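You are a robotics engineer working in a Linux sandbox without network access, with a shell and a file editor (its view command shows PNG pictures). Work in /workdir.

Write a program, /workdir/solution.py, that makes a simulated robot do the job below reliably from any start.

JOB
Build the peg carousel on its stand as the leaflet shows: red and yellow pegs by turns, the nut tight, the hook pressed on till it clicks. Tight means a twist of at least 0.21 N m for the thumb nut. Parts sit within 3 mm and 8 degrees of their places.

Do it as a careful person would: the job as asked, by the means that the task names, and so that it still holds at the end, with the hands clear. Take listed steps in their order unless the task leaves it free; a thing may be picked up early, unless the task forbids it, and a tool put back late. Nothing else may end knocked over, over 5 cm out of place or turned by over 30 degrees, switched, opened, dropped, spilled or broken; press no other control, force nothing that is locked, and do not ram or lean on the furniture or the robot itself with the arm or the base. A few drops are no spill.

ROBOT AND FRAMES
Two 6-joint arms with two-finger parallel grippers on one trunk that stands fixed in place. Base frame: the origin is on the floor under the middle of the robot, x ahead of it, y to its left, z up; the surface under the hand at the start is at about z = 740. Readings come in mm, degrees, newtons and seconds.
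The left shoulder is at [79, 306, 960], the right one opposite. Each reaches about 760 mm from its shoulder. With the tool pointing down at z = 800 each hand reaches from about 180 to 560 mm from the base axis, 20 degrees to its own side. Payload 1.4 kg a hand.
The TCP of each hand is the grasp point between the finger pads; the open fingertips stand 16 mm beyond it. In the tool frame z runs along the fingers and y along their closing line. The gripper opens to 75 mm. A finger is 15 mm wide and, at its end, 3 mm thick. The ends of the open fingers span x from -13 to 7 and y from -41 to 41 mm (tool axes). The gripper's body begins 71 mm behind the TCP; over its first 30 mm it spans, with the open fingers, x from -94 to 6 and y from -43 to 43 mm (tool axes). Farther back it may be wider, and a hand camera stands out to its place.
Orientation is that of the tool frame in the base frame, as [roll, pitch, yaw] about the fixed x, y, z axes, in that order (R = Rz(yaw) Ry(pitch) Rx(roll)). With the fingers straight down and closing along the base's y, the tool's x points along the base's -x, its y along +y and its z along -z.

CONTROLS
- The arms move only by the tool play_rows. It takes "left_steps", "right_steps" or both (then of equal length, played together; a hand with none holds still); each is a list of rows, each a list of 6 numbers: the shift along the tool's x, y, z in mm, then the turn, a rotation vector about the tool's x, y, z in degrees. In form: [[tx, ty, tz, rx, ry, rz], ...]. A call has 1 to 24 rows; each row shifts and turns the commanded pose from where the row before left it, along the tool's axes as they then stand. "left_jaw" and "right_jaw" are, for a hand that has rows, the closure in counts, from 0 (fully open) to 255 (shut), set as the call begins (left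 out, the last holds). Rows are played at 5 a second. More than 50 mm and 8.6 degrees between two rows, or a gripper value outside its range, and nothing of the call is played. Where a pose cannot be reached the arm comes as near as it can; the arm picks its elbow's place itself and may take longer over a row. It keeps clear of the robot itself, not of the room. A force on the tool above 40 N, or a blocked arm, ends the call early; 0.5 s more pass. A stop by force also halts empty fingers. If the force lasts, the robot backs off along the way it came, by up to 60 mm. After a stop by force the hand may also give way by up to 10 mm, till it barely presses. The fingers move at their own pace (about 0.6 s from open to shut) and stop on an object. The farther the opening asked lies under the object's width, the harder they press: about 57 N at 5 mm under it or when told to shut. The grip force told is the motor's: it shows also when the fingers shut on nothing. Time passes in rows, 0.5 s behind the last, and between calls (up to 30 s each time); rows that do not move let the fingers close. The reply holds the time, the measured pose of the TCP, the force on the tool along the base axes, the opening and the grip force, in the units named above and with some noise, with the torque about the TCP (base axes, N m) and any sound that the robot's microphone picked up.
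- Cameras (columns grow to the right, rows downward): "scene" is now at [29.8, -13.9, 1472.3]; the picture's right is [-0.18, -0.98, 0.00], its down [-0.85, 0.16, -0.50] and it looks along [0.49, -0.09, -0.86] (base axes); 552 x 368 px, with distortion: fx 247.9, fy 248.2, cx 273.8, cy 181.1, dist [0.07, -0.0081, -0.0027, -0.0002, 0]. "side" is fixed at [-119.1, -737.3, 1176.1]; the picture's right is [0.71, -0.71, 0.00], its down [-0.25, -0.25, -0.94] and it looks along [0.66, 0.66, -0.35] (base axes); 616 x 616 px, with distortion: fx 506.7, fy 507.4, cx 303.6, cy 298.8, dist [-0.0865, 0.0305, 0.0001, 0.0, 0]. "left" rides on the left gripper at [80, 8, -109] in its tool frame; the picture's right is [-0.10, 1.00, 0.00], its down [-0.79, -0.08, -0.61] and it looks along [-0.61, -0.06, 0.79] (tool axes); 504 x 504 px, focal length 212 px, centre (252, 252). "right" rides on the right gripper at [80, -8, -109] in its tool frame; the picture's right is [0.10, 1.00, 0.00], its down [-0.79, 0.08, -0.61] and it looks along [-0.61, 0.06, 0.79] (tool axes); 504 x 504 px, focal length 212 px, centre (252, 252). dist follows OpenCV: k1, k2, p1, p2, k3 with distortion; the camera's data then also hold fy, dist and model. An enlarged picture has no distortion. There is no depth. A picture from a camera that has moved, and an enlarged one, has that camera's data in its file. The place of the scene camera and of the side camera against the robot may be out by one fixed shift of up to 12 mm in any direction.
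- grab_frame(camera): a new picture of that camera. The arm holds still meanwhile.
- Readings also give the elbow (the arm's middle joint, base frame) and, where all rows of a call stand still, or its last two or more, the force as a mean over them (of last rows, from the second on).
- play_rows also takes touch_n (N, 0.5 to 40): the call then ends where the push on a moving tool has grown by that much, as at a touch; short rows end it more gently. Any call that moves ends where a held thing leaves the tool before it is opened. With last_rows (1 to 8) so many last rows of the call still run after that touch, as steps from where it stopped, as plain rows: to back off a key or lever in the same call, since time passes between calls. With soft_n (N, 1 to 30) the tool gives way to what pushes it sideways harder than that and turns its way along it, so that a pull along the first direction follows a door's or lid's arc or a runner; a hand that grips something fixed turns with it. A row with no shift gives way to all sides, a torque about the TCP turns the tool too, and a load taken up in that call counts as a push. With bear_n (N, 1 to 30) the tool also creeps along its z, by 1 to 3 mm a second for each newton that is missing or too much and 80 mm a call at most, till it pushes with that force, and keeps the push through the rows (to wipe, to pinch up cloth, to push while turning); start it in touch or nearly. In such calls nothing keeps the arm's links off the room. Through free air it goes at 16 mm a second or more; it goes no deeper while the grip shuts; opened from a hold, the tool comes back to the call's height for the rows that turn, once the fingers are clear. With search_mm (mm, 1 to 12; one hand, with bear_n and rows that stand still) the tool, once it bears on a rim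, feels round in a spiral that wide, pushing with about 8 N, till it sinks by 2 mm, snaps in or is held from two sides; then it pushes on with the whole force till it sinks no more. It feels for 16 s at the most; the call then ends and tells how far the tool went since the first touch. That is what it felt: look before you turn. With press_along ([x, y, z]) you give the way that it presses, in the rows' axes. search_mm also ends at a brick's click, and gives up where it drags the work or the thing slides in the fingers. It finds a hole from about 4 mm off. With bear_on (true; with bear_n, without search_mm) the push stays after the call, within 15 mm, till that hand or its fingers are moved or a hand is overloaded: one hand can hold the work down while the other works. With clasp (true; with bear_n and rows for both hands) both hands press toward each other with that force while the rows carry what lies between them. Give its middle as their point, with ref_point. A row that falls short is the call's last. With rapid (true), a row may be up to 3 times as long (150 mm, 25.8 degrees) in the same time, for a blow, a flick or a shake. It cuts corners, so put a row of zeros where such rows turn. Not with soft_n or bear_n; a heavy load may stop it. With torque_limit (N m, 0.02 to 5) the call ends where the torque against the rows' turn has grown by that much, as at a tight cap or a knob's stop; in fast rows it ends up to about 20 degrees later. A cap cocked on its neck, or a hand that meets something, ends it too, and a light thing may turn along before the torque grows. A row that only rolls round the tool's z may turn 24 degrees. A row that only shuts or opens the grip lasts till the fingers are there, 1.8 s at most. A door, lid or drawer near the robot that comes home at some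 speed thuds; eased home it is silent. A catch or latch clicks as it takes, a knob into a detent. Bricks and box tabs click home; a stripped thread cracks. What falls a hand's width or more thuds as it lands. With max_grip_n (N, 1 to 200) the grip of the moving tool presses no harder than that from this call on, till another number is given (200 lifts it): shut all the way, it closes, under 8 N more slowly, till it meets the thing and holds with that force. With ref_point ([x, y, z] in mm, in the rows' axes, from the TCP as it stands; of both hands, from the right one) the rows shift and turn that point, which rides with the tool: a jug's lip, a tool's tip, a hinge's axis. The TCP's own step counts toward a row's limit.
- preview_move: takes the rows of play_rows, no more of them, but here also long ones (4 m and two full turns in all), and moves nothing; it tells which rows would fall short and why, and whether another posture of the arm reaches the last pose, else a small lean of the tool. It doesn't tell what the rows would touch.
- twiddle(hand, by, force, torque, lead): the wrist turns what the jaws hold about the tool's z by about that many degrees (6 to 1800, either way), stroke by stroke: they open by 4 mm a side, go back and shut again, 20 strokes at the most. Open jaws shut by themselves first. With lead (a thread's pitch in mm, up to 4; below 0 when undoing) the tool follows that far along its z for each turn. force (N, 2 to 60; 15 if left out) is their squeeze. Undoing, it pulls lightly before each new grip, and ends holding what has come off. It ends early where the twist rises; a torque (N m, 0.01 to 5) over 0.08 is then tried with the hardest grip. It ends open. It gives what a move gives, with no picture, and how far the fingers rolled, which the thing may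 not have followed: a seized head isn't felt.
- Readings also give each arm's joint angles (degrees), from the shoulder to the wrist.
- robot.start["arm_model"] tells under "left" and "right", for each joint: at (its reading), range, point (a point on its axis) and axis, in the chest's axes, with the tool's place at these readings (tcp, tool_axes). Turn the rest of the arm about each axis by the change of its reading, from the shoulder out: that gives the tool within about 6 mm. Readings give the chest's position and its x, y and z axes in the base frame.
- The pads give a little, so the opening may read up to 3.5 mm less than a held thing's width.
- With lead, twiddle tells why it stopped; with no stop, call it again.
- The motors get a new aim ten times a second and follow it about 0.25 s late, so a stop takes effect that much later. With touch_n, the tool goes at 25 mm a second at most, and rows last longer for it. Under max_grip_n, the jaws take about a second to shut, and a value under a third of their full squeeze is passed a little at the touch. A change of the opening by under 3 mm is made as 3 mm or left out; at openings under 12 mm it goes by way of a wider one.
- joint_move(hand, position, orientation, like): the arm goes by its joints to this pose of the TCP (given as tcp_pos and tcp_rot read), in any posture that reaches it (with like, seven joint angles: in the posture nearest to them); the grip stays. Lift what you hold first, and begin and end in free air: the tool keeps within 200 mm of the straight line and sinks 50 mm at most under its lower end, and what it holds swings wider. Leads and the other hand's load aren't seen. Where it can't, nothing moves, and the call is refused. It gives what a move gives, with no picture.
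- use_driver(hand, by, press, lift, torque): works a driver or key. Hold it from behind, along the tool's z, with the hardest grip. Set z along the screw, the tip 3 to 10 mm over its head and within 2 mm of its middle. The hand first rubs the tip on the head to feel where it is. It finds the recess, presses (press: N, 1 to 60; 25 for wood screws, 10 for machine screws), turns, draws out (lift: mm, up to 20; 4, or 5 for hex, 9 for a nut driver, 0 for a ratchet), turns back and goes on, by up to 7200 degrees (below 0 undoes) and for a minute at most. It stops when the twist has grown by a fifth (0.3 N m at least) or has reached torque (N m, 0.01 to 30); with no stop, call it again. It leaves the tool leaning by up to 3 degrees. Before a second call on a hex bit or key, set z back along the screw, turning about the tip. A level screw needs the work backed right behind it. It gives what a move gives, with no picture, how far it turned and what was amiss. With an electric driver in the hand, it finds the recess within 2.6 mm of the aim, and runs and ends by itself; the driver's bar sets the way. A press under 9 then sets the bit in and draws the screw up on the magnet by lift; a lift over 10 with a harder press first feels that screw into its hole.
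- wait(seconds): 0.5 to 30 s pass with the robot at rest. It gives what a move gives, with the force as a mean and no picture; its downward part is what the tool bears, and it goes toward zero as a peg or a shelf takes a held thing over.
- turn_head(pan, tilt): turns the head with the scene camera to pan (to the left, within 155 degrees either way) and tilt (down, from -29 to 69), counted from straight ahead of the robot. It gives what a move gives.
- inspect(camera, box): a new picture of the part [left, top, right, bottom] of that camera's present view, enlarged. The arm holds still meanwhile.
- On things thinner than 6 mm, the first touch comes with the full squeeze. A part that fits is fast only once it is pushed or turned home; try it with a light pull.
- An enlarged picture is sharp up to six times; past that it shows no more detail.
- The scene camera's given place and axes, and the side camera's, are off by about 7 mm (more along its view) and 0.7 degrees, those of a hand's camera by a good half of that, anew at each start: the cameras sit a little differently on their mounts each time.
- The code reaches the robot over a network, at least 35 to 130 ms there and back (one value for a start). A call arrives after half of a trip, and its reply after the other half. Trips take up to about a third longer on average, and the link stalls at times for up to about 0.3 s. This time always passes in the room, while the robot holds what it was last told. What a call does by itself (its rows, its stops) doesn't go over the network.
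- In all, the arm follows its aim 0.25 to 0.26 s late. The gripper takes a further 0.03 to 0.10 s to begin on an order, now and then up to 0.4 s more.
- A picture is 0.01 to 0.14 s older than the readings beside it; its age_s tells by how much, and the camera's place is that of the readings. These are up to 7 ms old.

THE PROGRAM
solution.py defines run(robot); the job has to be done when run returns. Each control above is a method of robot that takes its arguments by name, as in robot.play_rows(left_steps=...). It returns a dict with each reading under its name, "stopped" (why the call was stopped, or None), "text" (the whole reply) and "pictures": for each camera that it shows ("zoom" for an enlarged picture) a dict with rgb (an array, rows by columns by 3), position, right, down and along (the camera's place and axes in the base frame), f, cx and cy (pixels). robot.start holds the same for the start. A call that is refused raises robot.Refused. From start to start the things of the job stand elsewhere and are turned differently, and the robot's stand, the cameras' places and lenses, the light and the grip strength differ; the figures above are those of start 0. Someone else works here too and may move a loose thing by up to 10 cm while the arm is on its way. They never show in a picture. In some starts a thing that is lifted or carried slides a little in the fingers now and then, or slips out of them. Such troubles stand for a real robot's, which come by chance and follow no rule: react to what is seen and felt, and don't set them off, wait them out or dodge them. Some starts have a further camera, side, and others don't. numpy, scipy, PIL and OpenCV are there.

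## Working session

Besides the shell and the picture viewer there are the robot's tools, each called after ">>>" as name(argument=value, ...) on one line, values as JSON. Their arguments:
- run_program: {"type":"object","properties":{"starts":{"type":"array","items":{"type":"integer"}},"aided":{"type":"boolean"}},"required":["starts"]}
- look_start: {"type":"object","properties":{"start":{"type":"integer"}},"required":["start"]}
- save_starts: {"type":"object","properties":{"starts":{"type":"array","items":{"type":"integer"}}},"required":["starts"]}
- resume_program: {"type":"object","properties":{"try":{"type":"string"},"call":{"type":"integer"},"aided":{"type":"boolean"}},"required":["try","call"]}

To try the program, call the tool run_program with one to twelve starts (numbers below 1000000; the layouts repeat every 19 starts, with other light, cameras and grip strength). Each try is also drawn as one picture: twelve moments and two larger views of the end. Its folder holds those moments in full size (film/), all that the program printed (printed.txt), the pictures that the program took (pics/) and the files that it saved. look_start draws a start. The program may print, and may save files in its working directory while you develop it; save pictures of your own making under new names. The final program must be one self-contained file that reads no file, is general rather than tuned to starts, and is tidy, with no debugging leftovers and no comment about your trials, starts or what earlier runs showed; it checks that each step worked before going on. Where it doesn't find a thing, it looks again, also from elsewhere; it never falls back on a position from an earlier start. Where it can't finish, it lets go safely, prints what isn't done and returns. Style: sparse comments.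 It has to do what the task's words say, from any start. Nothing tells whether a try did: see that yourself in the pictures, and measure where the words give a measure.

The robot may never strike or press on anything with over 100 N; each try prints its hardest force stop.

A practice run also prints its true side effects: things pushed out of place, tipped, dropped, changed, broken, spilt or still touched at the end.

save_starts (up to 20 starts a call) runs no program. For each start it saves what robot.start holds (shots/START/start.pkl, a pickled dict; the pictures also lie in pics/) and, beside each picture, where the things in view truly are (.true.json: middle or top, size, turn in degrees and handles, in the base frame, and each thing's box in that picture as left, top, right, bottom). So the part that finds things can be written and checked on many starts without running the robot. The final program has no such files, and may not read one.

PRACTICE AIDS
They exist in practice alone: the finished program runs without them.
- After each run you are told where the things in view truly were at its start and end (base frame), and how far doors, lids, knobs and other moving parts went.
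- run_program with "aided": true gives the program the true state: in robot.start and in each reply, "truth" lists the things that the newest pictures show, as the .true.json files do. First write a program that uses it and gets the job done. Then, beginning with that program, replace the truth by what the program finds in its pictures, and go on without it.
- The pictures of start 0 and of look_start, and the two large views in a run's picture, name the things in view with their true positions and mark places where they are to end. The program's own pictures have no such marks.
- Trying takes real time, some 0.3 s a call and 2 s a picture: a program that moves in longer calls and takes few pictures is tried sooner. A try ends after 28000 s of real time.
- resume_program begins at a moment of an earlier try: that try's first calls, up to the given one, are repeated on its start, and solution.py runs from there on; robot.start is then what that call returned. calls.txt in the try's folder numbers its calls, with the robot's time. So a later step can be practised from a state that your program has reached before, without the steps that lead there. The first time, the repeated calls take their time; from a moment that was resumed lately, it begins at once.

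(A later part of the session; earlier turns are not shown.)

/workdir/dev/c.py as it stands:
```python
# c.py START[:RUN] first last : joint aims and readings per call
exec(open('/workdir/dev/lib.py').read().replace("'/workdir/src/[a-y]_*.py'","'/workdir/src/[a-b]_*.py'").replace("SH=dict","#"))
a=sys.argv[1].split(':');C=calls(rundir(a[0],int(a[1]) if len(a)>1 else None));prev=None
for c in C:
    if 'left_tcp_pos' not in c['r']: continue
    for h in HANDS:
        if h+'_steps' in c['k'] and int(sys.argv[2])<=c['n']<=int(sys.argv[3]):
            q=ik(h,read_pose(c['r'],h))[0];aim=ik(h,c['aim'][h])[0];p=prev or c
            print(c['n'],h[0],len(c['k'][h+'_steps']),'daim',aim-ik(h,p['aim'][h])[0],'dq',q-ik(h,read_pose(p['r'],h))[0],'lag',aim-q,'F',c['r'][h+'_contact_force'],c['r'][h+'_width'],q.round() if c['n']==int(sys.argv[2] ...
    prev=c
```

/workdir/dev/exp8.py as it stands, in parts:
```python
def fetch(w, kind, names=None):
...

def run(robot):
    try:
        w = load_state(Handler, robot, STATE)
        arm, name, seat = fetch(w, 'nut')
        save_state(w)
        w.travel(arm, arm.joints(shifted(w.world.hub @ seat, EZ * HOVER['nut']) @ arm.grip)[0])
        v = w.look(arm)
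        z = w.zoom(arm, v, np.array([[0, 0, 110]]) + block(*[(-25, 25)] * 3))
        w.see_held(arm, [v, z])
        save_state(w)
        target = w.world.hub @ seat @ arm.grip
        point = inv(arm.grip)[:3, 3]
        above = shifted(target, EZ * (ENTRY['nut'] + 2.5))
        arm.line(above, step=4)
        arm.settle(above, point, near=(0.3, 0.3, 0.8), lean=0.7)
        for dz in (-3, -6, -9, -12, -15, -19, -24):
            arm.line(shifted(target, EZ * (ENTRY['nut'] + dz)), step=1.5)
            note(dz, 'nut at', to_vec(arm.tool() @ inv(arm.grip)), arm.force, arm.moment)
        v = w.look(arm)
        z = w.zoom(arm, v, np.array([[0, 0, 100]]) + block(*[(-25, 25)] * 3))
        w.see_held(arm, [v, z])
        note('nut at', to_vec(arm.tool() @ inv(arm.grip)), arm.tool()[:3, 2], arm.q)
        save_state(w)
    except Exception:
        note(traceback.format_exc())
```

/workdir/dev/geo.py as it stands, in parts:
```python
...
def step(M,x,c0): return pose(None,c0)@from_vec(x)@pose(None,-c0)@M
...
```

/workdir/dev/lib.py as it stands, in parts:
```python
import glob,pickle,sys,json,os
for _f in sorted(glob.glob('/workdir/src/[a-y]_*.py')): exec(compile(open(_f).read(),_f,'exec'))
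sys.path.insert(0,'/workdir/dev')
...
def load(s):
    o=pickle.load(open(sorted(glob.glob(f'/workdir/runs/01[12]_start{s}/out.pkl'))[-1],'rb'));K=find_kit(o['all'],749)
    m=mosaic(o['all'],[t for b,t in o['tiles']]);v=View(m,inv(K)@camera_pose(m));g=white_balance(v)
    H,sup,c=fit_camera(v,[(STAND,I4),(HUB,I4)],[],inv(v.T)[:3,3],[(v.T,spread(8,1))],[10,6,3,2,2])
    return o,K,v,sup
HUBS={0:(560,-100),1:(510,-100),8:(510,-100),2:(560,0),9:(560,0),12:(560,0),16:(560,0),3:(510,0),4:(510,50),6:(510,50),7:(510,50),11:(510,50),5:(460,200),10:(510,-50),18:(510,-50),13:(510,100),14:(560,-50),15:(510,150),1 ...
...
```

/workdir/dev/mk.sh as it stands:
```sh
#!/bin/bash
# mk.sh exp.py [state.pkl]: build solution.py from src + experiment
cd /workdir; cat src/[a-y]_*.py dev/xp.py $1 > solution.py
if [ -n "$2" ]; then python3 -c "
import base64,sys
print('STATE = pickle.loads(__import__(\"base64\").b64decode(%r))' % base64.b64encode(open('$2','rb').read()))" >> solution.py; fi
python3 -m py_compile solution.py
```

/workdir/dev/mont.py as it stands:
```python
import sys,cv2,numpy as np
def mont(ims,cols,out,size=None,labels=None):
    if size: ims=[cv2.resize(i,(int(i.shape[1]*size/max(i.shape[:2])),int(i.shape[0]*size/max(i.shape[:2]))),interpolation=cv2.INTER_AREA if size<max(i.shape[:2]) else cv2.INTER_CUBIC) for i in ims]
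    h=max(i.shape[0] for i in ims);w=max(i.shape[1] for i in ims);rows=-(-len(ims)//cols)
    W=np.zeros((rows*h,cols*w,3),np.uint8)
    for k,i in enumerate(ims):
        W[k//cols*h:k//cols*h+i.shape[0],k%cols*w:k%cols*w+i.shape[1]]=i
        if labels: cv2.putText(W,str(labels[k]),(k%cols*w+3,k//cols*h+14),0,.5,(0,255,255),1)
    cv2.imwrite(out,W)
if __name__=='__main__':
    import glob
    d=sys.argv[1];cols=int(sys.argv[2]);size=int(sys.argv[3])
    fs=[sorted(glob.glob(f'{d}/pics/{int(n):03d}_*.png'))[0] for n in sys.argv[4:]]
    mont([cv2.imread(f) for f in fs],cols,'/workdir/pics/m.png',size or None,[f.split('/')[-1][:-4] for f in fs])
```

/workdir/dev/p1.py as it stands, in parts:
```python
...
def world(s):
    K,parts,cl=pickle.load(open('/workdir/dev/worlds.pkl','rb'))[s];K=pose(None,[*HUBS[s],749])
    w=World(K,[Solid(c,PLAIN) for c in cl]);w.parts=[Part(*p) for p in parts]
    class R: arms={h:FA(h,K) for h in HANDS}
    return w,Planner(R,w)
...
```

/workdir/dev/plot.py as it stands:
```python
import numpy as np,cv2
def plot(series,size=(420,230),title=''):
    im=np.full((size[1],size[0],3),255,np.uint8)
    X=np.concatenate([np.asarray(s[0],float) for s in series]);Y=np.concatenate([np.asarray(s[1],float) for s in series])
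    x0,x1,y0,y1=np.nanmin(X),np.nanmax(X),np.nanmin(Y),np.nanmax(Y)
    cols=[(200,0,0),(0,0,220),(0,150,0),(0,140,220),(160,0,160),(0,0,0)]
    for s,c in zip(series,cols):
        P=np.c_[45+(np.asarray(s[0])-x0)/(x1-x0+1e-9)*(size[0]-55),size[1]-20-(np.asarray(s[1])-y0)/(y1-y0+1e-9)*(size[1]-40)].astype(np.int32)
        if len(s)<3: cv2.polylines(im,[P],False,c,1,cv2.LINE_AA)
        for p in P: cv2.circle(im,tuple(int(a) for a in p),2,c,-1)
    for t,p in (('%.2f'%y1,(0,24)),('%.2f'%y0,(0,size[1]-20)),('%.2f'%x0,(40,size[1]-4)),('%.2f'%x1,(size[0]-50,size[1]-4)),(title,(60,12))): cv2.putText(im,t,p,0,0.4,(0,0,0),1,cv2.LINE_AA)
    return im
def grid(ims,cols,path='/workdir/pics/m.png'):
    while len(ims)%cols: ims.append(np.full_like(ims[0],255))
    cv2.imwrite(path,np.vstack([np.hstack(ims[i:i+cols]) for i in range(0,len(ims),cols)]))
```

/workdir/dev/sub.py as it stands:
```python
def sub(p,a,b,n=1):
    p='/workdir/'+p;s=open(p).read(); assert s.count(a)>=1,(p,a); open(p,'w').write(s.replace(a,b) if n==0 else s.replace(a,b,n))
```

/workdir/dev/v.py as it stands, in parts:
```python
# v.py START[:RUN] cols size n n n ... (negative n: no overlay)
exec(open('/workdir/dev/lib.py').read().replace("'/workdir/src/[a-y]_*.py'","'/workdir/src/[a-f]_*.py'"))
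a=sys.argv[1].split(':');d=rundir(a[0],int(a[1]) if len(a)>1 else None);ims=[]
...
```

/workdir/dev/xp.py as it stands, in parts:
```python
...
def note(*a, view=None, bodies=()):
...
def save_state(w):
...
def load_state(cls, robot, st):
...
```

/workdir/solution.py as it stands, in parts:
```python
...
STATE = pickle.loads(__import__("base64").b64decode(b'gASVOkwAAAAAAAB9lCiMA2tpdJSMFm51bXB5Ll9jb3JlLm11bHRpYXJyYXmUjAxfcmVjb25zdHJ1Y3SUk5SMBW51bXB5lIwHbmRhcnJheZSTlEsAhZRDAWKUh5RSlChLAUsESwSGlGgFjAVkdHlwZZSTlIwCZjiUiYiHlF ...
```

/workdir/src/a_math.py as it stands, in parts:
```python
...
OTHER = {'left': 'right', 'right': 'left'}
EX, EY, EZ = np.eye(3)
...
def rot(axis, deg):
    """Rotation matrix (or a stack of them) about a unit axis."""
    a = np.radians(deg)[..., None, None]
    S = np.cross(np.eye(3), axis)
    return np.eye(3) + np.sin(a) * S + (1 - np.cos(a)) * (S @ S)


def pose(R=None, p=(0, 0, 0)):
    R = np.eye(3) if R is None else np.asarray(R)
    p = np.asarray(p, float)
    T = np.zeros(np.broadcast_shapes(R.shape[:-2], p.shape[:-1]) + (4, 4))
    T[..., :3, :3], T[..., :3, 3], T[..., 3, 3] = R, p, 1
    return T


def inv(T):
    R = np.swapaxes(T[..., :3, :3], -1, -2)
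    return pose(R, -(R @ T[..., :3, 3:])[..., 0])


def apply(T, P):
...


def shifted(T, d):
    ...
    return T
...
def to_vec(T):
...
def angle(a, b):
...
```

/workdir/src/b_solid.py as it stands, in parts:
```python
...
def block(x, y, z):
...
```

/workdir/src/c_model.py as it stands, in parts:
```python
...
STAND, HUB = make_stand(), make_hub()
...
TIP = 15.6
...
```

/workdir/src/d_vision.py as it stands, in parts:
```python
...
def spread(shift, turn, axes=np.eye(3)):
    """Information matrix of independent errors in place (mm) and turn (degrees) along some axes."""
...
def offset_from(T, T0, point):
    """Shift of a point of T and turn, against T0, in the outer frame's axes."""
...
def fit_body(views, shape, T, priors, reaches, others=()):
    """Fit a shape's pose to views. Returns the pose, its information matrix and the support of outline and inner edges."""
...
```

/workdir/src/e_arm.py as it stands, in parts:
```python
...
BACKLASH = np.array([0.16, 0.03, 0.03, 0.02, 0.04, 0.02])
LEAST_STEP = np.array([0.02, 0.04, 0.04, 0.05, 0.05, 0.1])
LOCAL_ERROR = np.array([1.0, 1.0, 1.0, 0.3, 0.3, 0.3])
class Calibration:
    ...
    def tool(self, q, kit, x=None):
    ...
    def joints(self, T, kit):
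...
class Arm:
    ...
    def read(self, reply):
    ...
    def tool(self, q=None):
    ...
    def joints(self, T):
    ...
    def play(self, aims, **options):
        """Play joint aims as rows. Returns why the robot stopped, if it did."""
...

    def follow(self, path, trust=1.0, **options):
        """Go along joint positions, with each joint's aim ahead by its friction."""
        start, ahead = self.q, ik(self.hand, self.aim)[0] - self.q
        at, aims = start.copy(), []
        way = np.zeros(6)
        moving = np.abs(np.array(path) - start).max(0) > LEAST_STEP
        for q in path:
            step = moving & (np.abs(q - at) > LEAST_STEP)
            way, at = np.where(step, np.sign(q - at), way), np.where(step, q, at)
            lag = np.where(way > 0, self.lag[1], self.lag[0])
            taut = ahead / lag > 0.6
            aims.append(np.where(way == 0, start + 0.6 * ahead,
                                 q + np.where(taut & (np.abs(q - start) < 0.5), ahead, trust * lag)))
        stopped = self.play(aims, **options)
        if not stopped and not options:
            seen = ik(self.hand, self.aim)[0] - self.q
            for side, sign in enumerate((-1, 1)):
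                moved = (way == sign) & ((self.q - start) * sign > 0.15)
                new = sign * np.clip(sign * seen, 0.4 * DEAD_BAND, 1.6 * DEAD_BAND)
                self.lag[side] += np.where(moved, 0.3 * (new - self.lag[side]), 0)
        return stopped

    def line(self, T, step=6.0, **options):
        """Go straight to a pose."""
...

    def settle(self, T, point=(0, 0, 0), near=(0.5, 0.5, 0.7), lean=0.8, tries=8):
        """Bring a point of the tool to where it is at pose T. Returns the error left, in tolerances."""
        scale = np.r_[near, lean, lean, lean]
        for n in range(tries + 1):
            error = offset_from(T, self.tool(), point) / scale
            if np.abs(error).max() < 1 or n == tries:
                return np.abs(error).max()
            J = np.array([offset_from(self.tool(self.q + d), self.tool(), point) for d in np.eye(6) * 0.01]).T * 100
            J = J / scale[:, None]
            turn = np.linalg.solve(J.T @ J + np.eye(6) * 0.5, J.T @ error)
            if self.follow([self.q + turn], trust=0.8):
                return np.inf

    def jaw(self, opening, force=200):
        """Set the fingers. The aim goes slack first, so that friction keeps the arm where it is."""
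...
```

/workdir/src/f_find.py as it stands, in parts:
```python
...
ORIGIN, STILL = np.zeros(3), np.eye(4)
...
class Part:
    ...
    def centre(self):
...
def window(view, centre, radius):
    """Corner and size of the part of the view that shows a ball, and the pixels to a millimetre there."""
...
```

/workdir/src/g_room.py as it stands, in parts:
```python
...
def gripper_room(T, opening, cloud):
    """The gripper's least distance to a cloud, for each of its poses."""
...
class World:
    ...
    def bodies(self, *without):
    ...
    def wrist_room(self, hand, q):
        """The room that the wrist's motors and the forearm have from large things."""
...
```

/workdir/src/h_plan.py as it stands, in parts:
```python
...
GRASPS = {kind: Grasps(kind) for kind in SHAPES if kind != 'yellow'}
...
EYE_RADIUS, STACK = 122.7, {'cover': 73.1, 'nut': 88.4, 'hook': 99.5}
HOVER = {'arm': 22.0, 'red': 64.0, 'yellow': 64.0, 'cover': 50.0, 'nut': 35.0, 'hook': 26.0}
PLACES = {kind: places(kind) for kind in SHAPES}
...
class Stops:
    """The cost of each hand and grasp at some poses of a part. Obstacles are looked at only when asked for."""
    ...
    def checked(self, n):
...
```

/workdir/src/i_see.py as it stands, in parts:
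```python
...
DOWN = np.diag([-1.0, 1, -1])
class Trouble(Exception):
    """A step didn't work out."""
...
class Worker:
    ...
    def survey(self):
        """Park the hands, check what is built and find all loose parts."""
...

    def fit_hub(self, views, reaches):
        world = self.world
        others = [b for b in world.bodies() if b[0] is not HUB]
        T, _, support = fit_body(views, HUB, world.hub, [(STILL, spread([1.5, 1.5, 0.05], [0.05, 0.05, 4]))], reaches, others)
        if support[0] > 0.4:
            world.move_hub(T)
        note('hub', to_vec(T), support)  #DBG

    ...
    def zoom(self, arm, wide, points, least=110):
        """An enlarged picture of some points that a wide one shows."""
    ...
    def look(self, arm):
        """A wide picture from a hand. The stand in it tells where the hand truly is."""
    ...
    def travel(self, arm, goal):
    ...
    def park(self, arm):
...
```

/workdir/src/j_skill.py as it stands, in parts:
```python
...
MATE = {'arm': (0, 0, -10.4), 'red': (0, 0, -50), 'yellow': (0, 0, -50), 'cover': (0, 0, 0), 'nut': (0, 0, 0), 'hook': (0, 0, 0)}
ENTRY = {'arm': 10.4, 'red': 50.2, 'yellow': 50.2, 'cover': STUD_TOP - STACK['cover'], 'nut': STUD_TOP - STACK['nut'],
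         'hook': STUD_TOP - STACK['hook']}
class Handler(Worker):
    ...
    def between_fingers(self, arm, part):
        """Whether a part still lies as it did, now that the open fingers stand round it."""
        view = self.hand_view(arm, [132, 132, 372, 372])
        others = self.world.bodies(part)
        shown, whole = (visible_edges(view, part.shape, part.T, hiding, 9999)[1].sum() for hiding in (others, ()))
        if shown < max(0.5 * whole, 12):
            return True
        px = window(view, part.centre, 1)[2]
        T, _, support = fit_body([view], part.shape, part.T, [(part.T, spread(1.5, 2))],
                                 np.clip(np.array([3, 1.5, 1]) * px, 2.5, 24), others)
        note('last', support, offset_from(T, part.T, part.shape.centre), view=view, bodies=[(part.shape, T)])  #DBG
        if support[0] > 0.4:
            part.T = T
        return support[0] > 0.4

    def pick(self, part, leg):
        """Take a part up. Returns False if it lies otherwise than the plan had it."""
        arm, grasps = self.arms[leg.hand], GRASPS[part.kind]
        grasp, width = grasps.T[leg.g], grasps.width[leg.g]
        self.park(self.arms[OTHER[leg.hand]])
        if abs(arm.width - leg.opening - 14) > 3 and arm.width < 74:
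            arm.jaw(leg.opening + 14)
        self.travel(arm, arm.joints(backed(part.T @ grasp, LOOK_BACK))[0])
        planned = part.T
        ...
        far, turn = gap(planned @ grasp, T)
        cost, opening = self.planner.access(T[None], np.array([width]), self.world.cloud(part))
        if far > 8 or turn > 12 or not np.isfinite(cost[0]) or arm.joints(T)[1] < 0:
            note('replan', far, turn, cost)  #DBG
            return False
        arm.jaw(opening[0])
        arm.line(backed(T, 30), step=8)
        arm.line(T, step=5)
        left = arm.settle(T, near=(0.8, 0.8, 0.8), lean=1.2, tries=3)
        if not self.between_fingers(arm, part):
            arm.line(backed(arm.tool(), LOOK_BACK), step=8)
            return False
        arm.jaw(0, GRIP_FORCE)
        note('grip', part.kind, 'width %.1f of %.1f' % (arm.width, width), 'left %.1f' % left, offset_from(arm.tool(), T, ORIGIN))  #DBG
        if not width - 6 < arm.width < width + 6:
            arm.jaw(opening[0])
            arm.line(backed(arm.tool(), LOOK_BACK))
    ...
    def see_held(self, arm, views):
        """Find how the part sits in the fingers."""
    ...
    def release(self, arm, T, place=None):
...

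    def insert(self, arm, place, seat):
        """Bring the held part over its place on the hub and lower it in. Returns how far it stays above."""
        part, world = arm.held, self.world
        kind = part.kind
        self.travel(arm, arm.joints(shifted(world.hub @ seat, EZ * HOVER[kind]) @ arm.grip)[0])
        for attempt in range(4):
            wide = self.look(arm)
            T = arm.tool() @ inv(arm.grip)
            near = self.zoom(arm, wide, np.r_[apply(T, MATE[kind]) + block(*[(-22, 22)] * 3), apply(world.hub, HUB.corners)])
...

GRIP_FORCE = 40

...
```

```bash
cd /workdir; python3 - <<'EOF'
exec(open('/workdir/dev/sub.py').read())
sub('src/e_arm.py',"LEAST_STEP =","STIFFNESS = np.array([1.4, 1.4, 1.4, 0.175, 0.175, 0.175])  # N m to a degree\nLEAST_STEP =")
sub('src/e_arm.py',"    def follow(self, path, trust=1.0, **options):\n        \"\"\"Go along joint positions, with each joint's aim ahead by its friction.\"\"\"",
'''    def rates(self, q, point):
        """How a point of the tool shifts and turns for a degree of each joint."""
        return np.array([offset_from(self.tool(q + d), self.tool(q), point) for d in np.eye(6) * 0.01]).T * 100

    def lead(self, q, point, force):
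        """How far the joints' aims must lead for a point of the tool to bear down with a force."""
        return -force * np.degrees(self.rates(q, point)[2]) / 1000 / STIFFNESS

    def follow(self, path, trust=1.0, **options):
        """Go along joint positions, with each joint's aim ahead by its friction."""''')
sub('src/e_arm.py',"""            J = np.array([offset_from(self.tool(self.q + d), self.tool(), point) for d in np.eye(6) * 0.01]).T * 100
            J = J / scale[:, None]
""","""            J = self.rates(self.q, point) / scale[:, None]
""")
sub('src/e_arm.py',"lean=0.8, tries=8","lean=0.8, tries=10")
sub('src/e_arm.py',"        if not stopped and not options:","        if not stopped and free:")
sub('src/e_arm.py',"def follow(self, path, trust=1.0, **options):","def follow(self, path, trust=1.0, free=True, **options):")
sub('src/j_skill.py',"near=(0.8, 0.8, 0.8), lean=1.2, tries=3","near=(1.0, 1.0, 0.8), lean=1.2, tries=6")
s=open('/workdir/src/j_skill.py').read()
a=s.index("    def insert(self");b=s.index("GRIP_FORCE = 40")
s=s[:a]+'''    def socket(self, place):
        """The part that takes a peg, or None where the hub does."""
        return next((p for p in self.world.parts if place[0] in ('red', 'yellow') and p.place == ('arm', place[1])), None)

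    def seat(self, place, seat):
        """Where a pose on the ideal carousel lies on the real one."""
        base = self.socket(place)
        return (base.T @ inv(PLACES['arm'][base.place][0]) if base else self.world.hub) @ seat

    def sight(self, arm, place, seat):
        """Look at the held part and at its place. Returns the tool's pose for the part to sit there."""
        part, base = arm.held, self.socket(place)
        wide = self.look(arm)
        mouth = apply(self.seat(place, seat), MATE[part.kind]) + EZ * ENTRY[part.kind]
        around = np.array([apply(arm.tool() @ inv(arm.grip), MATE[part.kind]), mouth, arm.tool()[:3, 3]])[:, None] + block(*[(-20, 20)] * 3)
        near = self.zoom(arm, wide, np.r_[around.reshape(-1, 3), apply(self.world.hub, HUB.corners) if part.kind == 'arm' else around[0]])
        self.see_held(arm, [wide, near])
        for view in (wide, near):
            view.blind = view.blind + [(part.shape, inv(arm.grip @ arm.mount))]
        if base:
            self.refit(base, [wide, near], spread([0.7, 1.5, 0.5], [0.5, 0.5, 1.5], base.T))
        else:
            self.fit_hub([wide, near], [6, 4, 2.5])
        return self.seat(place, seat) @ arm.grip

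    def insert(self, arm, place, seat):
        """Bring the held part over its place and lower it in."""
        kind = arm.held.kind
        self.travel(arm, arm.joints(shifted(self.seat(place, seat), EZ * HOVER[kind]) @ arm.grip)[0])
        for attempt in range(8):
            target = self.sight(arm, place, seat)
            point = apply(inv(arm.grip), MATE[kind])
            above = shifted(target, EZ * (ENTRY[kind] + 2.5))
            arm.line(above, step=4)
            left = arm.settle(above, point, near=(*[SLACK[kind]] * 2, 1.0), lean=0.7)
            e0 = offset_from(arm.tool(), above, point)  #DBG
            arm.line(shifted(target, EZ * (ENTRY[kind] - 8)), step=1.7, free=False)
            high = offset_from(arm.tool(), target, point)
            note('enter', place, 'left %.1f' % left, e0, high, arm.force)  #DBG
            if high[2] < ENTRY[kind] - 3:
                arm.line(shifted(target, -EZ * 2.5), step=3, free=False)
                high = offset_from(arm.tool(), target, point)
                note('down', high, arm.force)  #DBG
                return high[2]
            arm.line(shifted(arm.tool(), EZ * 5), step=2)
        raise Trouble(f'a {kind} does not go in')

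    def bear(self, arm, point, forces):
        """Bear down with a point of the tool, with each of some forces in turn."""
        lead = arm.lead(arm.q, point, 1.0)
        return arm.play([arm.q + lead * f + np.where(lead > 0, arm.lag[1], arm.lag[0]) * np.minimum(np.abs(lead) * f, 1) for f in forces])


SLACK = {'arm': 0.35, 'red': 0.7, 'yellow': 0.7, 'cover': 0.45, 'nut': 0.45, 'hook': 0.4}
'''+s[b:]
open('/workdir/src/j_skill.py','w').write(s)
sub('src/i_see.py',"    def fit_hub(self, views, reaches):",'''    def refit(self, part, views, info):
        """Fit a part's pose anew, if the views show it well enough."""
        px = window(views[-1], part.centre, 1)[2]
        T, _, support = fit_body(views, part.shape, part.T, [(part.T, info)],
                                 np.clip(np.array([4, 2, 1]) * px, 2.5, 20), self.world.bodies(part))
        note('refit', part.kind, support, offset_from(T, part.T, part.shape.centre), view=views[-1], bodies=[(part.shape, T)])  #DBG
        if support[0] > 0.4:
            part.T = T
        return support[0] > 0.4

    def fit_hub(self, views, reaches):''')
s=open('/workdir/src/j_skill.py').read()
a=s.index("        if shown < max(0.5");b=s.index("    def pick(")
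s=s[:a]+"        return shown < max(0.5 * whole, 12) or self.refit(part, [view], spread(1.5, 2))\n\n"+s[b:]
open('/workdir/src/j_skill.py','w').write(s)
EOF
cat > src/k_fasten.py <<'EOF'


# ---------------------------------------------------------------- the nut and the hook

PITCH, TWIST = 1.5, 0.30


def nut_grip(tilt):
    """A grip that keeps the fingertips above the nut's underside."""
    R = rot(EY, tilt) @ DOWN
    return pose(R, [0, 0, 2.2 + 6 * abs(R[2, 0])] - R @ [1, 0, TIP])


class Fitter(Handler):
    """Screws the nut down and presses the hook home."""

    def best_stroke(self):
        """The hand and grip that turn the nut farthest in one go, with the first and the last angle."""
        yaws, cloud, best = np.arange(-360.0, 360, 5), self.world.cloud(), (0, None)
        for arm in self.arms.values():
            for tilt in np.arange(-45, 46, 5):
                T = self.world.hub @ pose(rot(EZ, yaws), EZ * STACK['nut']) @ nut_grip(tilt)
                q, margin = arm.joints(T)
                fine = (margin > 5) & (arm.joints(shifted(T, 40 * EZ))[1] > 0) & (self.world.wrist_room(arm.hand, q) > 15)
                if fine.any():
                    fine[fine] = gripper_room(shifted(T[fine], 6 * EZ), 46, cloud) > 3
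                    ends = np.flatnonzero(np.diff(np.r_[0, fine, 0])).reshape(-1, 2)
                    for first, last in ends:
                        worth = min(yaws[last - 1] - yaws[first], 190) - abs(tilt)
                        best = max(best, (worth, (arm, nut_grip(tilt), yaws[last - 1], yaws[first])), key=lambda b: b[0])
        if best[1] is None:
            raise Trouble('no hand can turn the nut')
        return best[1]

    def nut_height(self, arm, nut):
        wide = self.look(arm)
        near = self.zoom(arm, wide, nut.centre + block(*[(-18, 18)] * 3))
        if not self.refit(nut, [near], spread([1, 1, 3], 1)):
            raise Trouble('the nut is not seen on the stud')
        nut.T = pose(self.world.hub[:3, :3], nut.T[:3, 3])
        return nut.T[2, 3] - STACK['nut']

    def tighten(self, nut):
        """Run the nut down with a light grip, then twist it tight in small steps."""
        arm, grip, first, last = self.best_stroke()
        note('stroke', arm.hand, to_vec(grip), first, last)  #DBG
        self.park(self.arms[OTHER[arm.hand]])

        def at(yaws, sink=0.0):
            return shifted(nut.T @ pose(rot(EZ, yaws)) @ grip, np.multiply.outer(-np.asarray(sink), EZ))

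        def sweep(a, b):
            return np.linspace(a, b, int(abs(b - a) / 8) + 2)[1:]

        arm.jaw(46)
        self.travel(arm, arm.joints(at(first, -30))[0])
        self.nut_height(arm, nut)
        arm.line(at(first), step=5)
        force, before = 24, np.inf
        for stroke in range(60):
            gap_left = self.nut_height(arm, nut)
            firm = gap_left < 0.8 or (gap_left < 1.6 and before - gap_left < 0.15)
            before = gap_left
            arm.settle(at(first), near=(1.0, 1.0, 0.7), lean=1.0)
            e0 = offset_from(arm.tool(), at(first), ORIGIN)  #DBG
            arm.jaw(0, force if firm else 10)
            note('regrip', 'gap %.2f' % gap_left, firm, e0, offset_from(arm.tool(), at(first), ORIGIN), arm.width, arm.squeeze)  #DBG
            if firm:
                twist, end = self.twist(arm, at, first, last)
                if twist >= TWIST:
                    arm.jaw(46)
                    arm.line(shifted(arm.tool(), 30 * EZ), step=6)
                    return
                force = min(force + 8, 60) if twist > 0.12 else force
            else:
                end = max(last, first - max(gap_left - 0.2, 0.5) / PITCH * 360)
                yaws = sweep(first, end)
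                path = arm.joints(at(yaws, (first - yaws) / 360 * PITCH))[0]
                arm.follow([q + arm.lead(q, ORIGIN, 2.0) for q in path], free=False)
                note('turned', first - end, offset_from(arm.tool(), at(end), ORIGIN), arm.force, arm.moment, arm.width)  #DBG
            arm.jaw(46)
            arm.follow(arm.joints(at(sweep(end, first), -1.0))[0])
        raise Trouble('the nut does not get tight')

    def twist(self, arm, at, yaw, last):
        """Turn the gripped nut step by step. Returns the twist that it stood, beyond the wrist's friction, and the angle."""
        felt, most = [0.0], 0.0
        while yaw > last + 3 and most < TWIST and most - max(felt[-4:]) < 0.1:
            yaw = max(yaw - (10 if felt[-1] < 0.08 else 4), last)
            arm.follow([arm.joints(at(yaw))[0]], free=False)
            felt.append(arm.moment[2] - WRIST_FRICTION)
            most = max(most, min(felt[-2:]))
            note('twist', yaw, '%.2f' % felt[-1], offset_from(arm.tool(), at(yaw), ORIGIN), arm.width)  #DBG
        return most, yaw

    def press_home(self, arm):
        """Press the held hook down till it clicks."""
        point, start = inv(arm.grip)[:3, 3], arm.q
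        T0 = arm.tool()  #DBG
        for force in range(6, 34, 3):
            self.bear(arm, point, [force - 2, force - 1, force])
            note('press', force, offset_from(arm.tool(), T0, point), arm.force, arm.moment, self.rig.reply['text'][-200:].split('\n')[-1])  #DBG
            if 'click' in self.rig.reply['text']:
                break
        self.bear(arm, point, [force * 0.6, force * 0.3, 0])
        return 'click' in self.rig.reply['text']


WRIST_FRICTION = 0.08
EOF
python3 - <<'EOF'
p='/workdir/dev/exp8.py';s=open(p).read()
a=s.index("def run(robot)")
s=s[:a]+'''def run(robot):
    try:
        w = load_state(Fitter, robot, STATE)
        arm = w.arms['left']
        arm.squeeze = 10
        nut = arm.held
        w.release(arm, w.world.hub @ pose(None, EZ * 89), ('nut', 0))
        w.tighten(nut)
        save_state(w)
        arm, name, seat = fetch(w, 'hook')
        hook = arm.held
        w.insert(arm, name, seat)
        save_state(w)
        w.press_home(arm)
        w.release(arm, arm.tool() @ inv(arm.grip), name)
        v = w.look(arm)
        w.refit(hook, [v, w.zoom(arm, v, apply(hook.T, hook.shape.corners))], spread(2, 3))
        note('hook', to_vec(hook.T))
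        for kind in ('red', 'yellow') * 3:
            save_state(w)
            arm, name, seat = fetch(w, kind)
            w.insert(arm, name, seat)
            w.release(arm, w.seat(name, seat), name)
        w.survey()
    except Exception:
        note(traceback.format_exc())
'''
open(p,'w').write(s)
EOF
dev/mk.sh dev/exp8.py runs/018_start5/state0422.pkl
```

```text
(no output)
```

>>> resume_program(try="018_start5", call=422)

```text
start 5: the program ran to its end; ended at 718 s after 66 calls; force stops 0; side effects: none; picture: runs/020_start5/film.png
truly, at the start (base frame, mm): carousel arm middle [325.0, 466.0, 763.0], turned -90.0 degrees; carousel arm middle [371.0, 466.0, 763.0], turned -90.0 degrees; carousel arm middle [512.0, 512.0, 762.0], turned -87.0 degrees; carousel arm middle [525.0, 357.0, 755.0], turned 1.0 degrees; carousel arm middle [356.0, 358.0, 755.0], turned 23.0 degrees; carousel arm middle [609.0, 548.0, 750.0], turned -100.0 degrees; hub cover middle [621.0, -96.0, 755.0], turned 118.0 degrees; red hanging peg middle [397.0, 50.0, 781.0], turned -35.0 degrees; red hanging peg middle [444.0, -56.0, 781.0], turned -56.0 degrees; red hanging peg middle [379.0, -138.0, 781.0], turned 116.0 degrees; yellow hanging peg middle [356.0, 54.0, 781.0], turned 149.0 degrees; yellow hanging peg middle [280.0, -63.0, 781.0], turned 1.0 degrees; yellow hanging peg middle [288.0, -134.0, 781.0], turned 13.0 degrees; thumb nut middle [513.0, 28.0, 754.0], turned 73.0 degrees; swivel hook middle [499.0, 76.0, 756.0], turned -20.0 degrees; carousel hub middle [460.0, 200.0, 828.0], turned -90.0 degrees
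truly, at the end (base frame, mm): carousel arm middle [391.0, 162.0, 811.0], turned -150.0 degrees; carousel arm middle [393.0, 241.0, 811.0], turned 149.0 degrees; carousel arm middle [461.0, 279.0, 811.0], turned 90.0 degrees; carousel arm middle [529.0, 238.0, 811.0], turned 29.0 degrees; carousel arm middle [527.0, 159.0, 811.0], turned -31.0 degrees; carousel arm middle [459.0, 121.0, 811.0], turned -90.0 degrees; hub cover middle [460.0, 200.0, 830.0], turned 99.0 degrees; red hanging peg middle [397.0, 50.0, 781.0], turned -35.0 degrees; red hanging peg middle [444.0, -56.0, 781.0], turned -56.0 degrees; red hanging peg middle [379.0, -138.0, 781.0], turned 116.0 degrees; yellow hanging peg middle [356.0, 54.0, 781.0], turned 149.0 degrees; yellow hanging peg middle [280.0, -63.0, 781.0], turned 1.0 degrees; yellow hanging peg middle [288.0, -134.0, 781.0], turned 13.0 degrees; thumb nut middle [460.0, 200.0, 843.0], turned 94.0 degrees; swivel hook middle [499.0, 76.0, 757.0], turned -20.0 degrees; carousel hub middle [460.0, 200.0, 828.0], turned -92.0 degrees
```

```bash
cd /workdir; cat $(ls -d runs/* | tail -1)/out.txt | grep -v -E "travel|look" | cut -c1-170
```

```text
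424 659s stroke left [  1.    0.   17.8   0.  180.    0. ] 100.0 -130.0 
428 662s refit nut [0.56 0.17] [ 0.18  0.47 -0.19 -0.19  0.04 -0.  ]  [v002]
431 664s refit nut [0.55 0.2 ] [ 0.08  0.39  0.   -0.26  0.05 -0.  ]  [v004]
433 667s regrip gap 0.42 True [-0.81 -0.11 -0.62  0.    0.33 -0.12] [-0.54 -0.13 -0.65 -0.01  0.28 -0.07] 28.2 19.9 
434 668s twist 90.0 0.01 [-0.68 -0.39 -0.64  0.02  0.31  0.66] 27.9 
435 669s twist 80.0 0.05 [-0.96 -0.47 -0.82  0.06  0.32  0.46] 27.9 
436 670s twist 70.0 0.04 [-0.48  0.37 -0.75  0.05  0.25  0.61] 27.9 
437 671s twist 60.0 0.05 [-0.84  0.01 -0.74  0.04  0.17  0.48] 27.9 
438 672s twist 50.0 0.02 [-1.19  0.3  -0.79 -0.    0.43  0.58] 27.9 
439 673s twist 40.0 0.01 [-1.19  0.36 -0.58  0.13  0.5   0.68] 27.9 
440 674s twist 30.0 0.03 [-1.14  0.8  -0.35 -0.13  0.27  0.68] 27.9 
441 675s twist 20.0 0.12 [-0.94  0.33 -0.37  0.13  0.25  0.88] 27.9 
442 676s twist 16.0 0.05 [-0.62  0.03 -0.31 -0.1   0.21  1.08] 27.9 
443 677s twist 6.0 0.08 [-0.92  0.49 -0.45  0.11  0.42  1.18] 27.9 
444 678s twist 2.0 0.12 [-0.67  0.64 -0.46  0.03  0.2   1.58] 27.9 
445 678s twist -2.0 0.19 [-1.43  0.68 -0.01  0.02  0.23  1.68] 27.9 
446 679s twist -6.0 0.18 [-1.13  0.57 -0.43 -0.05  0.42  1.78] 27.9 
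447 680s twist -10.0 0.18 [-0.67  0.67 -0.32 -0.03  0.24  1.78] 27.9 
448 681s twist -14.0 0.13 [-0.6   0.6  -0.35  0.06  0.15  1.78] 27.9 
449 681s twist -18.0 0.10 [-0.36  0.59 -0.4   0.05  0.11  1.48] 27.9 
450 682s twist -22.0 0.10 [ 0.27  0.83 -0.12 -0.05 -0.25  1.18] 27.8 
451 684s twist -26.0 0.05 [ 0.18  0.75 -0.17 -0.01 -0.01  1.08] 27.4 
452 685s twist -36.0 0.21 [ 1.    0.18  0.1  -0.12 -0.32  2.28] 27.4 
453 686s twist -40.0 0.25 [ 0.89  0.14  0.18 -0.1  -0.25  2.88] 27.4 
454 686s twist -44.0 0.26 [ 0.85  0.19  0.04 -0.15 -0.4   2.38] 27.6 
455 687s twist -48.0 0.23 [-0.05  0.61  0.21 -0.15  0.1   2.08] 27.9 
456 688s twist -52.0 0.19 [ 0.2   0.94  0.07 -0.11 -0.14  1.88] 27.9 
457 689s twist -56.0 0.12 [ 0.1   0.15  0.23 -0.08 -0.25  1.28] 27.9 
458 690s twist -60.0 0.13 [ 0.55 -0.39 -0.37 -0.03  0.03  0.88] 27.7 
459 690s twist -64.0 0.12 [ 1.   -1.34  0.12 -0.21 -0.27  0.68] 27.4 
460 691s twist -68.0 0.13 [ 0.56 -1.14 -0.02 -0.15 -0.08  1.58] 27.3 
464 697s refit nut [0.54 0.19] [-0.17  0.06 -0.57 -0.16  0.19  0.  ]  [v006]
465 698s regrip gap -0.15 True [0.53 0.82 0.34 0.1  0.43 0.19] [0.04 0.65 1.08 0.   0.29 0.16] 28.1 20.9 
466 699s twist 90.0 0.15 [ 0.14  0.82  0.87 -0.01  0.19  1.53] 27.7 
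467 700s twist 86.0 0.10 [ 0.03  0.58  1.13  0.01 -0.04  1.13] 27.4 
468 701s twist 82.0 0.26 [-0.31  1.04  1.13  0.21  0.01  1.57] 27.3 
469 702s twist 78.0 0.26 [-0.25  1.33  1.33  0.29 -0.05  2.63] 27.3 
470 702s twist 74.0 0.43 [-0.11  1.26  1.28  0.26  0.33  2.83] 27.6 
471 703s twist 70.0 0.27 [0.14 1.   1.28 0.18 0.02 2.65] 27.8 
472 704s twist 66.0 0.26 [-0.67  0.08  1.29  0.01  0.13  2.25] 27.9 
473 705s twist 62.0 0.23 [-0.79  0.08  1.19  0.01  0.32  1.65] 27.9 
474 706s twist 58.0 0.18 [-0.54  0.42  1.3  -0.03  0.07  1.45] 27.7 
475 706s twist 54.0 0.11 [-0.2   0.58  1.4   0.45 -0.22  0.75] 27.4 
476 707s twist 50.0 0.12 [-0.07  1.6   1.55  0.52  0.21  1.56] 27.3 
477 708s twist 46.0 0.32 [ 0.52  1.39  1.56  0.4  -0.09  2.15] 27.3 
478 709s twist 42.0 0.24 [-0.24  0.8   1.64  0.24  0.11  2.45] 27.6 
479 709s twist 38.0 0.29 [-1.36  0.23  1.43  0.14  0.5   1.65] 27.8 
480 710s twist 34.0 0.27 [-1.73 -0.55  1.66  0.14  0.39  1.35] 27.9 
481 711s twist 30.0 0.20 [-1.77 -0.5   1.54  0.15  0.35  1.15] 27.9 
482 712s twist 26.0 0.17 [-0.58  0.24  1.7   0.1   0.03  0.55] 27.6 
483 712s twist 22.0 0.15 [-0.32  0.52  1.89  0.15  0.04  0.75] 27.4 
484 713s twist 18.0 0.23 [-0.08  0.75  1.77  0.1  -0.22  1.65] 27.3 
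485 714s twist 14.0 0.32 [-0.35  1.26  1.55 -0.43 -0.    2.69] 27.4 
486 715s twist 10.0 0.35 [0.   2.23 1.33 0.39 0.1  2.85] 27.6 
488 718s STATE 488 
488 718s PLAN hook [  39. -123.    7.] left inf None 
488 718s Traceback (most recent call last):
  File "solution.py", line 2039, in run
    arm, name, seat = fetch(w, 'hook')
                      ~~~~~^^^^^^^^^^^
  File "solution.py", line 2023, in fetch
    if not w.pick(part, leg): continue
           ~~~~~~^^^^^^^^^^^
  File "solution.py", line 1700, in pick
    if abs(arm.width - leg.opening - 14) > 3 and arm.width < 74:
           ~~~~~~~~~~^~~~~~~~~~~~~
TypeError: unsupported operand type(s) for -: 'float' and 'NoneType'
 
```

```bash
cd /workdir
python3 - <<'EOF'
exec(open('/workdir/dev/sub.py').read())
sub('src/k_fasten.py',"force, before = 24, np.inf","force, before = 40, np.inf")
sub('src/k_fasten.py',"min(force + 8, 60)","min(force + 10, 80)")
sub('src/k_fasten.py',"felt, most = [0.0], 0.0","felt, most = [0.0, 0.0], 0.0")
sub('src/k_fasten.py',"most - max(felt[-4:]) < 0.1","most - max(felt[-4:]) < 0.08")
sub('src/k_fasten.py',"(10 if felt[-1] < 0.08 else 4)","(10 if max(felt[-2:]) < 0.1 and len(felt) > 4 else 3.5)")
sub('src/k_fasten.py',"most = max(most, min(felt[-2:]))","most = max(most, np.mean(felt[-3:]))")
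sub('src/k_fasten.py',"1.5, 0.30","1.5, 0.29")
EOF
sed -n 1,25p dev/p1.py; cat dev/s3.py | head -30
```

```text
import time;t=time.time()
exec(open('/workdir/dev/lib.py').read());print('load',time.time()-t,{k:len(g.T) for k,g in GRASPS.items()},{k:len(SKINS[s]) for k,s in SHAPES.items()},len(SKINS[STAND]))
class FA:
    def __init__(s,h,K): s.h=h;s.K=K
    def joints(s,T): return ik(s.h,s.K@T)
def world(s):
    K,parts,cl=pickle.load(open('/workdir/dev/worlds.pkl','rb'))[s];K=pose(None,[*HUBS[s],749])
    w=World(K,[Solid(c,PLAIN) for c in cl]);w.parts=[Part(*p) for p in parts]
    class R: arms={h:FA(h,K) for h in HANDS}
    return w,Planner(R,w)
NO=np.zeros((0,4))
if __name__=='__main__':
  for s in map(int,sys.argv[1:]):
    w,P=world(s);out=[];t=time.time();G={}
    for p in w.parts:
        c=P.costs(p,p.T[None],30,ghosts=NO)[0]+GRASPS[p.kind].cost
        if p.kind not in G: G[p.kind]=np.array([P.costs(p,X[:1] if p.kind in('cover','nut') and 0 else X,HOVER[p.kind]).min(0) for X in PLACES[p.kind].values()])
        d=(G[p.kind]+c).min((1,2))
        out.append(f'{p.kind[:3]} {c.min():.1f}:'+','.join('%.0f'%x if x<99 else '-' for x in d))
    print(s,'%.1fs'%(time.time()-t),' | '.join(out))
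exec(open('/workdir/dev/lib.py').read())
if __name__=='__main__':
  ims=[];W={}
  for s in map(int,sys.argv[1:] or range(19)):
    t=time.time();o,K,v,sol,parts=survey(s);t=time.time()-t
    tr={}
    for x in (o['truth'] or [])+o['start']['truth']:
        if x['name'] in NAMES and all(np.linalg.norm(np.array(x['centre'])-y)>3 for y in tr.get(NAMES[x['name']],[])): tr.setdefault(NAMES[x['name']],[]).append(np.array(x['centre']))
    off=np.array([*HUBS[s],749.]);bad=[];E=[]
    for p in parts:
        d=min((p.centre+off-c for c in tr.get(p.kind,[off*9])),key=np.linalg.norm);E.append(np.linalg.norm(d))
        if E[-1]>3.5 or p.seen[0]<.45 or p.seen[1]<.6: bad.append(f'{p.kind}{p.centre[:2].round()} d{d.round(0)} m{p.seen[0]:.2f} s{p.seen[1]:.2f}')
    print(s,len(parts),'%.1fs med %.1f'%(t,np.median(E)),'|'.join(bad))
    W[s]=(K,[(p.kind,p.T,p.info) for p in parts],[x.points for x in sol])
    uv=v.pixel(block((-215,260),(-420,430),(0,40)));lo=np.maximum(uv.min(0),0).astype(int);hi=uv.max(0).astype(int)
    v.rgb=np.clip(v.rgb,0,255).astype(np.uint8)
    cv2.imwrite(f'pics/det{s}.png',draw(v,[p.body for p in parts],2)[lo[1]*2:hi[1]*2,lo[0]*2:hi[0]*2])
  if len(W)==19: pickle.dump(W,open('dev/worlds.pkl','wb'))
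```

```bash
cd /workdir; (python3 dev/s3.py > /tmp/s3.txt 2>&1; cat /tmp/s3.txt | cut -c1-200); cat > dev/p3.py <<'EOF'
exec(open('/workdir/dev/p1.py').read().split("if __name__")[0])
def way(p):
    R=p.T[:3,:3]
    return 'up' if R[2,2]>.85 else 'DOWN' if R[2,2]<-.85 else 'side' if abs(R[2,2])<.4 else 'lean'
for s in map(int,sys.argv[1:] or range(19)):
    w,P=world(s);out=[]
    for p in w.parts:
        g=GRASPS[p.kind]
        c=(Stops(P,g,p.T[None],30,w.cloud(p)).checked(0)+g.cost).min()
        if c>3.2:
            st=Stops(P,g,p.T[None],30,w.cloud(*w.parts));r=st.cost.min();c2=(st.checked(0)+g.cost).min()
            out.append(f'{p.kind}{p.centre.round().astype(int).tolist()} {way(p)} {c:.1f}/{c2:.1f}/{r:.1f}')
        elif way(p)!='up': out.append(f'{p.kind}:{way(p)}')
    print(s,HUBS[s],' | '.join(out))
EOF
python3 dev/p3.py
```

```text
0 15 7.7s med 0.7 
1 15 7.6s med 0.8 
2 15 7.6s med 0.5 
3 15 7.8s med 1.0 arm[159. 320.] d[-5. -2.  4.] m0.82 s0.95
4 15 7.9s med 0.8 
5 15 8.3s med 0.4 cover[ 163. -296.] d[ 2. -0.  1.] m0.82 s0.53|arm[-104.  155.] d[ 0. -3.  8.] m0.66 s0.78|arm[147. 347.] d[-2. -1.  4.] m0.77 s0.86
6 15 7.9s med 0.8 arm[-99. 247.] d[-2. -1.  3.] m0.80 s0.92
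7 15 8.0s med 0.6 arm[ 19. 281.] d[-1. -1. -4.] m0.65 s0.61
8 15 8.1s med 1.0 red[ -29. -280.] d[ 13. -14. -26.] m0.56 s0.50|arm[-81. 376.] d[-4. -2.  6.] m0.81 s0.84
9 15 7.6s med 0.6 
10 15 8.0s med 0.8 
11 15 8.9s med 0.7 yellow[-127. -273.] d[-0.  1.  4.] m0.71 s0.92|arm[129. 270.] d[-2. -2.  5.] m0.51 s0.74
12 15 7.8s med 0.7 hook[  -2. -197.] d[-1. -0. -0.] m0.39 s0.74
13 15 7.6s med 0.7 hook[  -5. -199.] d[1. 0. 0.] m0.44 s0.73|red[ -45. -307.] d[-2.  3.  6.] m0.40 s0.60|arm[109. 263.] d[ 1.  1. -4.] m0.45 s0.58
14 15 8.0s med 0.9 
15 15 8.4s med 0.7 arm[ 33. 298.] d[-3. -0.  3.] m0.74 s0.82
16 15 7.5s med 0.7 
17 15 8.3s med 1.3 red[ -79. -224.] d[-0. -0.  4.] m0.63 s0.95|arm[112. 265.] d[-2. -3.  3.] m0.72 s0.95
18 15 8.1s med 0.7 
load 2.467531204223633 {'arm': 6636, 'red': 1650, 'cover': 861, 'nut': 4992, 'hook': 3973, 'yellow': 1650} {'arm': 586, 'red': 464, 'yellow': 464, 'cover': 978, 'nut': 247, 'hook': 739} 5303
0 (560, -100) 
1 (510, -100) hook:side | arm:side
2 (560, 0) hook[-5, -222, 11] side inf/1.3/0.2
3 (510, 0) hook:side | arm[159, 320, 5] up 3.2/3.2/0.3
4 (510, 50) hook:side
5 (460, 200) hook:side
6 (510, 50) hook:side | arm:side
7 (510, 50) hook:side
8 (510, -100) hook:side | red:side
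9 (560, 0) hook[10, -117, 8] side inf/inf/0.2 | arm:side
10 (510, -50) hook:side
11 (510, 50) hook:side | yellow[-127, -273, 12] side inf/inf/0.0
12 (560, 0) cover[233, -301, -1] up inf/inf/inf | hook[-2, -197, 8] side inf/inf/0.1 | arm[158, 284, 4] up 3.6/3.6/0.4
13 (510, 100) hook:side | red:side
14 (560, -50) hook:side | yellow:side | nut[83, -166, 5] up inf/1.6/0.3 | arm[151, 227, 8] side 4.2/4.2/0.4
15 (510, 150) cover[232, -280, -1] up inf/inf/inf | hook:side | arm[122, 300, 9] side inf/inf/0.3
16 (560, 0) hook:side
17 (410, 250) cover[262, -250, -1] up inf/inf/inf | hook:side | red[-79, -224, 12] side inf/inf/0.0
18 (510, -50) arm[186, 345, 0] side inf/inf/1.3 | arm[69, 221, 9] side inf/inf/0.1
```

```bash
cd /workdir; cat > /tmp/t.py <<'EOF'
exec(open('/workdir/dev/lib.py').read().replace("'/workdir/src/[a-y]_*.py'","'/workdir/src/[a-f]_*.py'"))
cases=[(2,(-5,-222,11)),(9,(10,-117,8)),(12,(-2,-197,8)),(11,(-127,-273,12)),(17,(-79,-224,12)),(13,(-45,-307,12)),(8,(-40,-270,20)),(14,(83,-166,5)),(15,(122,300,9)),(18,(186,345,0)),(18,(69,221,9)),(14,(151,227,8)),(12,(233,-301,0)),(15,(232,-280,0)),(17,(262,-250,0)),(13,(109,263,9))]
ims=[];V={}
for s,c in cases:
    if s not in V: V[s]=load(s)[2]
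    v=V[s];lo,size,px=window(v,np.array(c,float),95);ims.append(np.clip(v.rgb,0,255).astype(np.uint8)[lo[1]:lo[1]+size[1],lo[0]:lo[0]+size[0],::-1].copy())
mont(ims,4,'/workdir/pics/m.png',380,[f'{s} {c}' for s,c in cases])
EOF
python3 /tmp/t.py && echo ok
```

```text
ok
```

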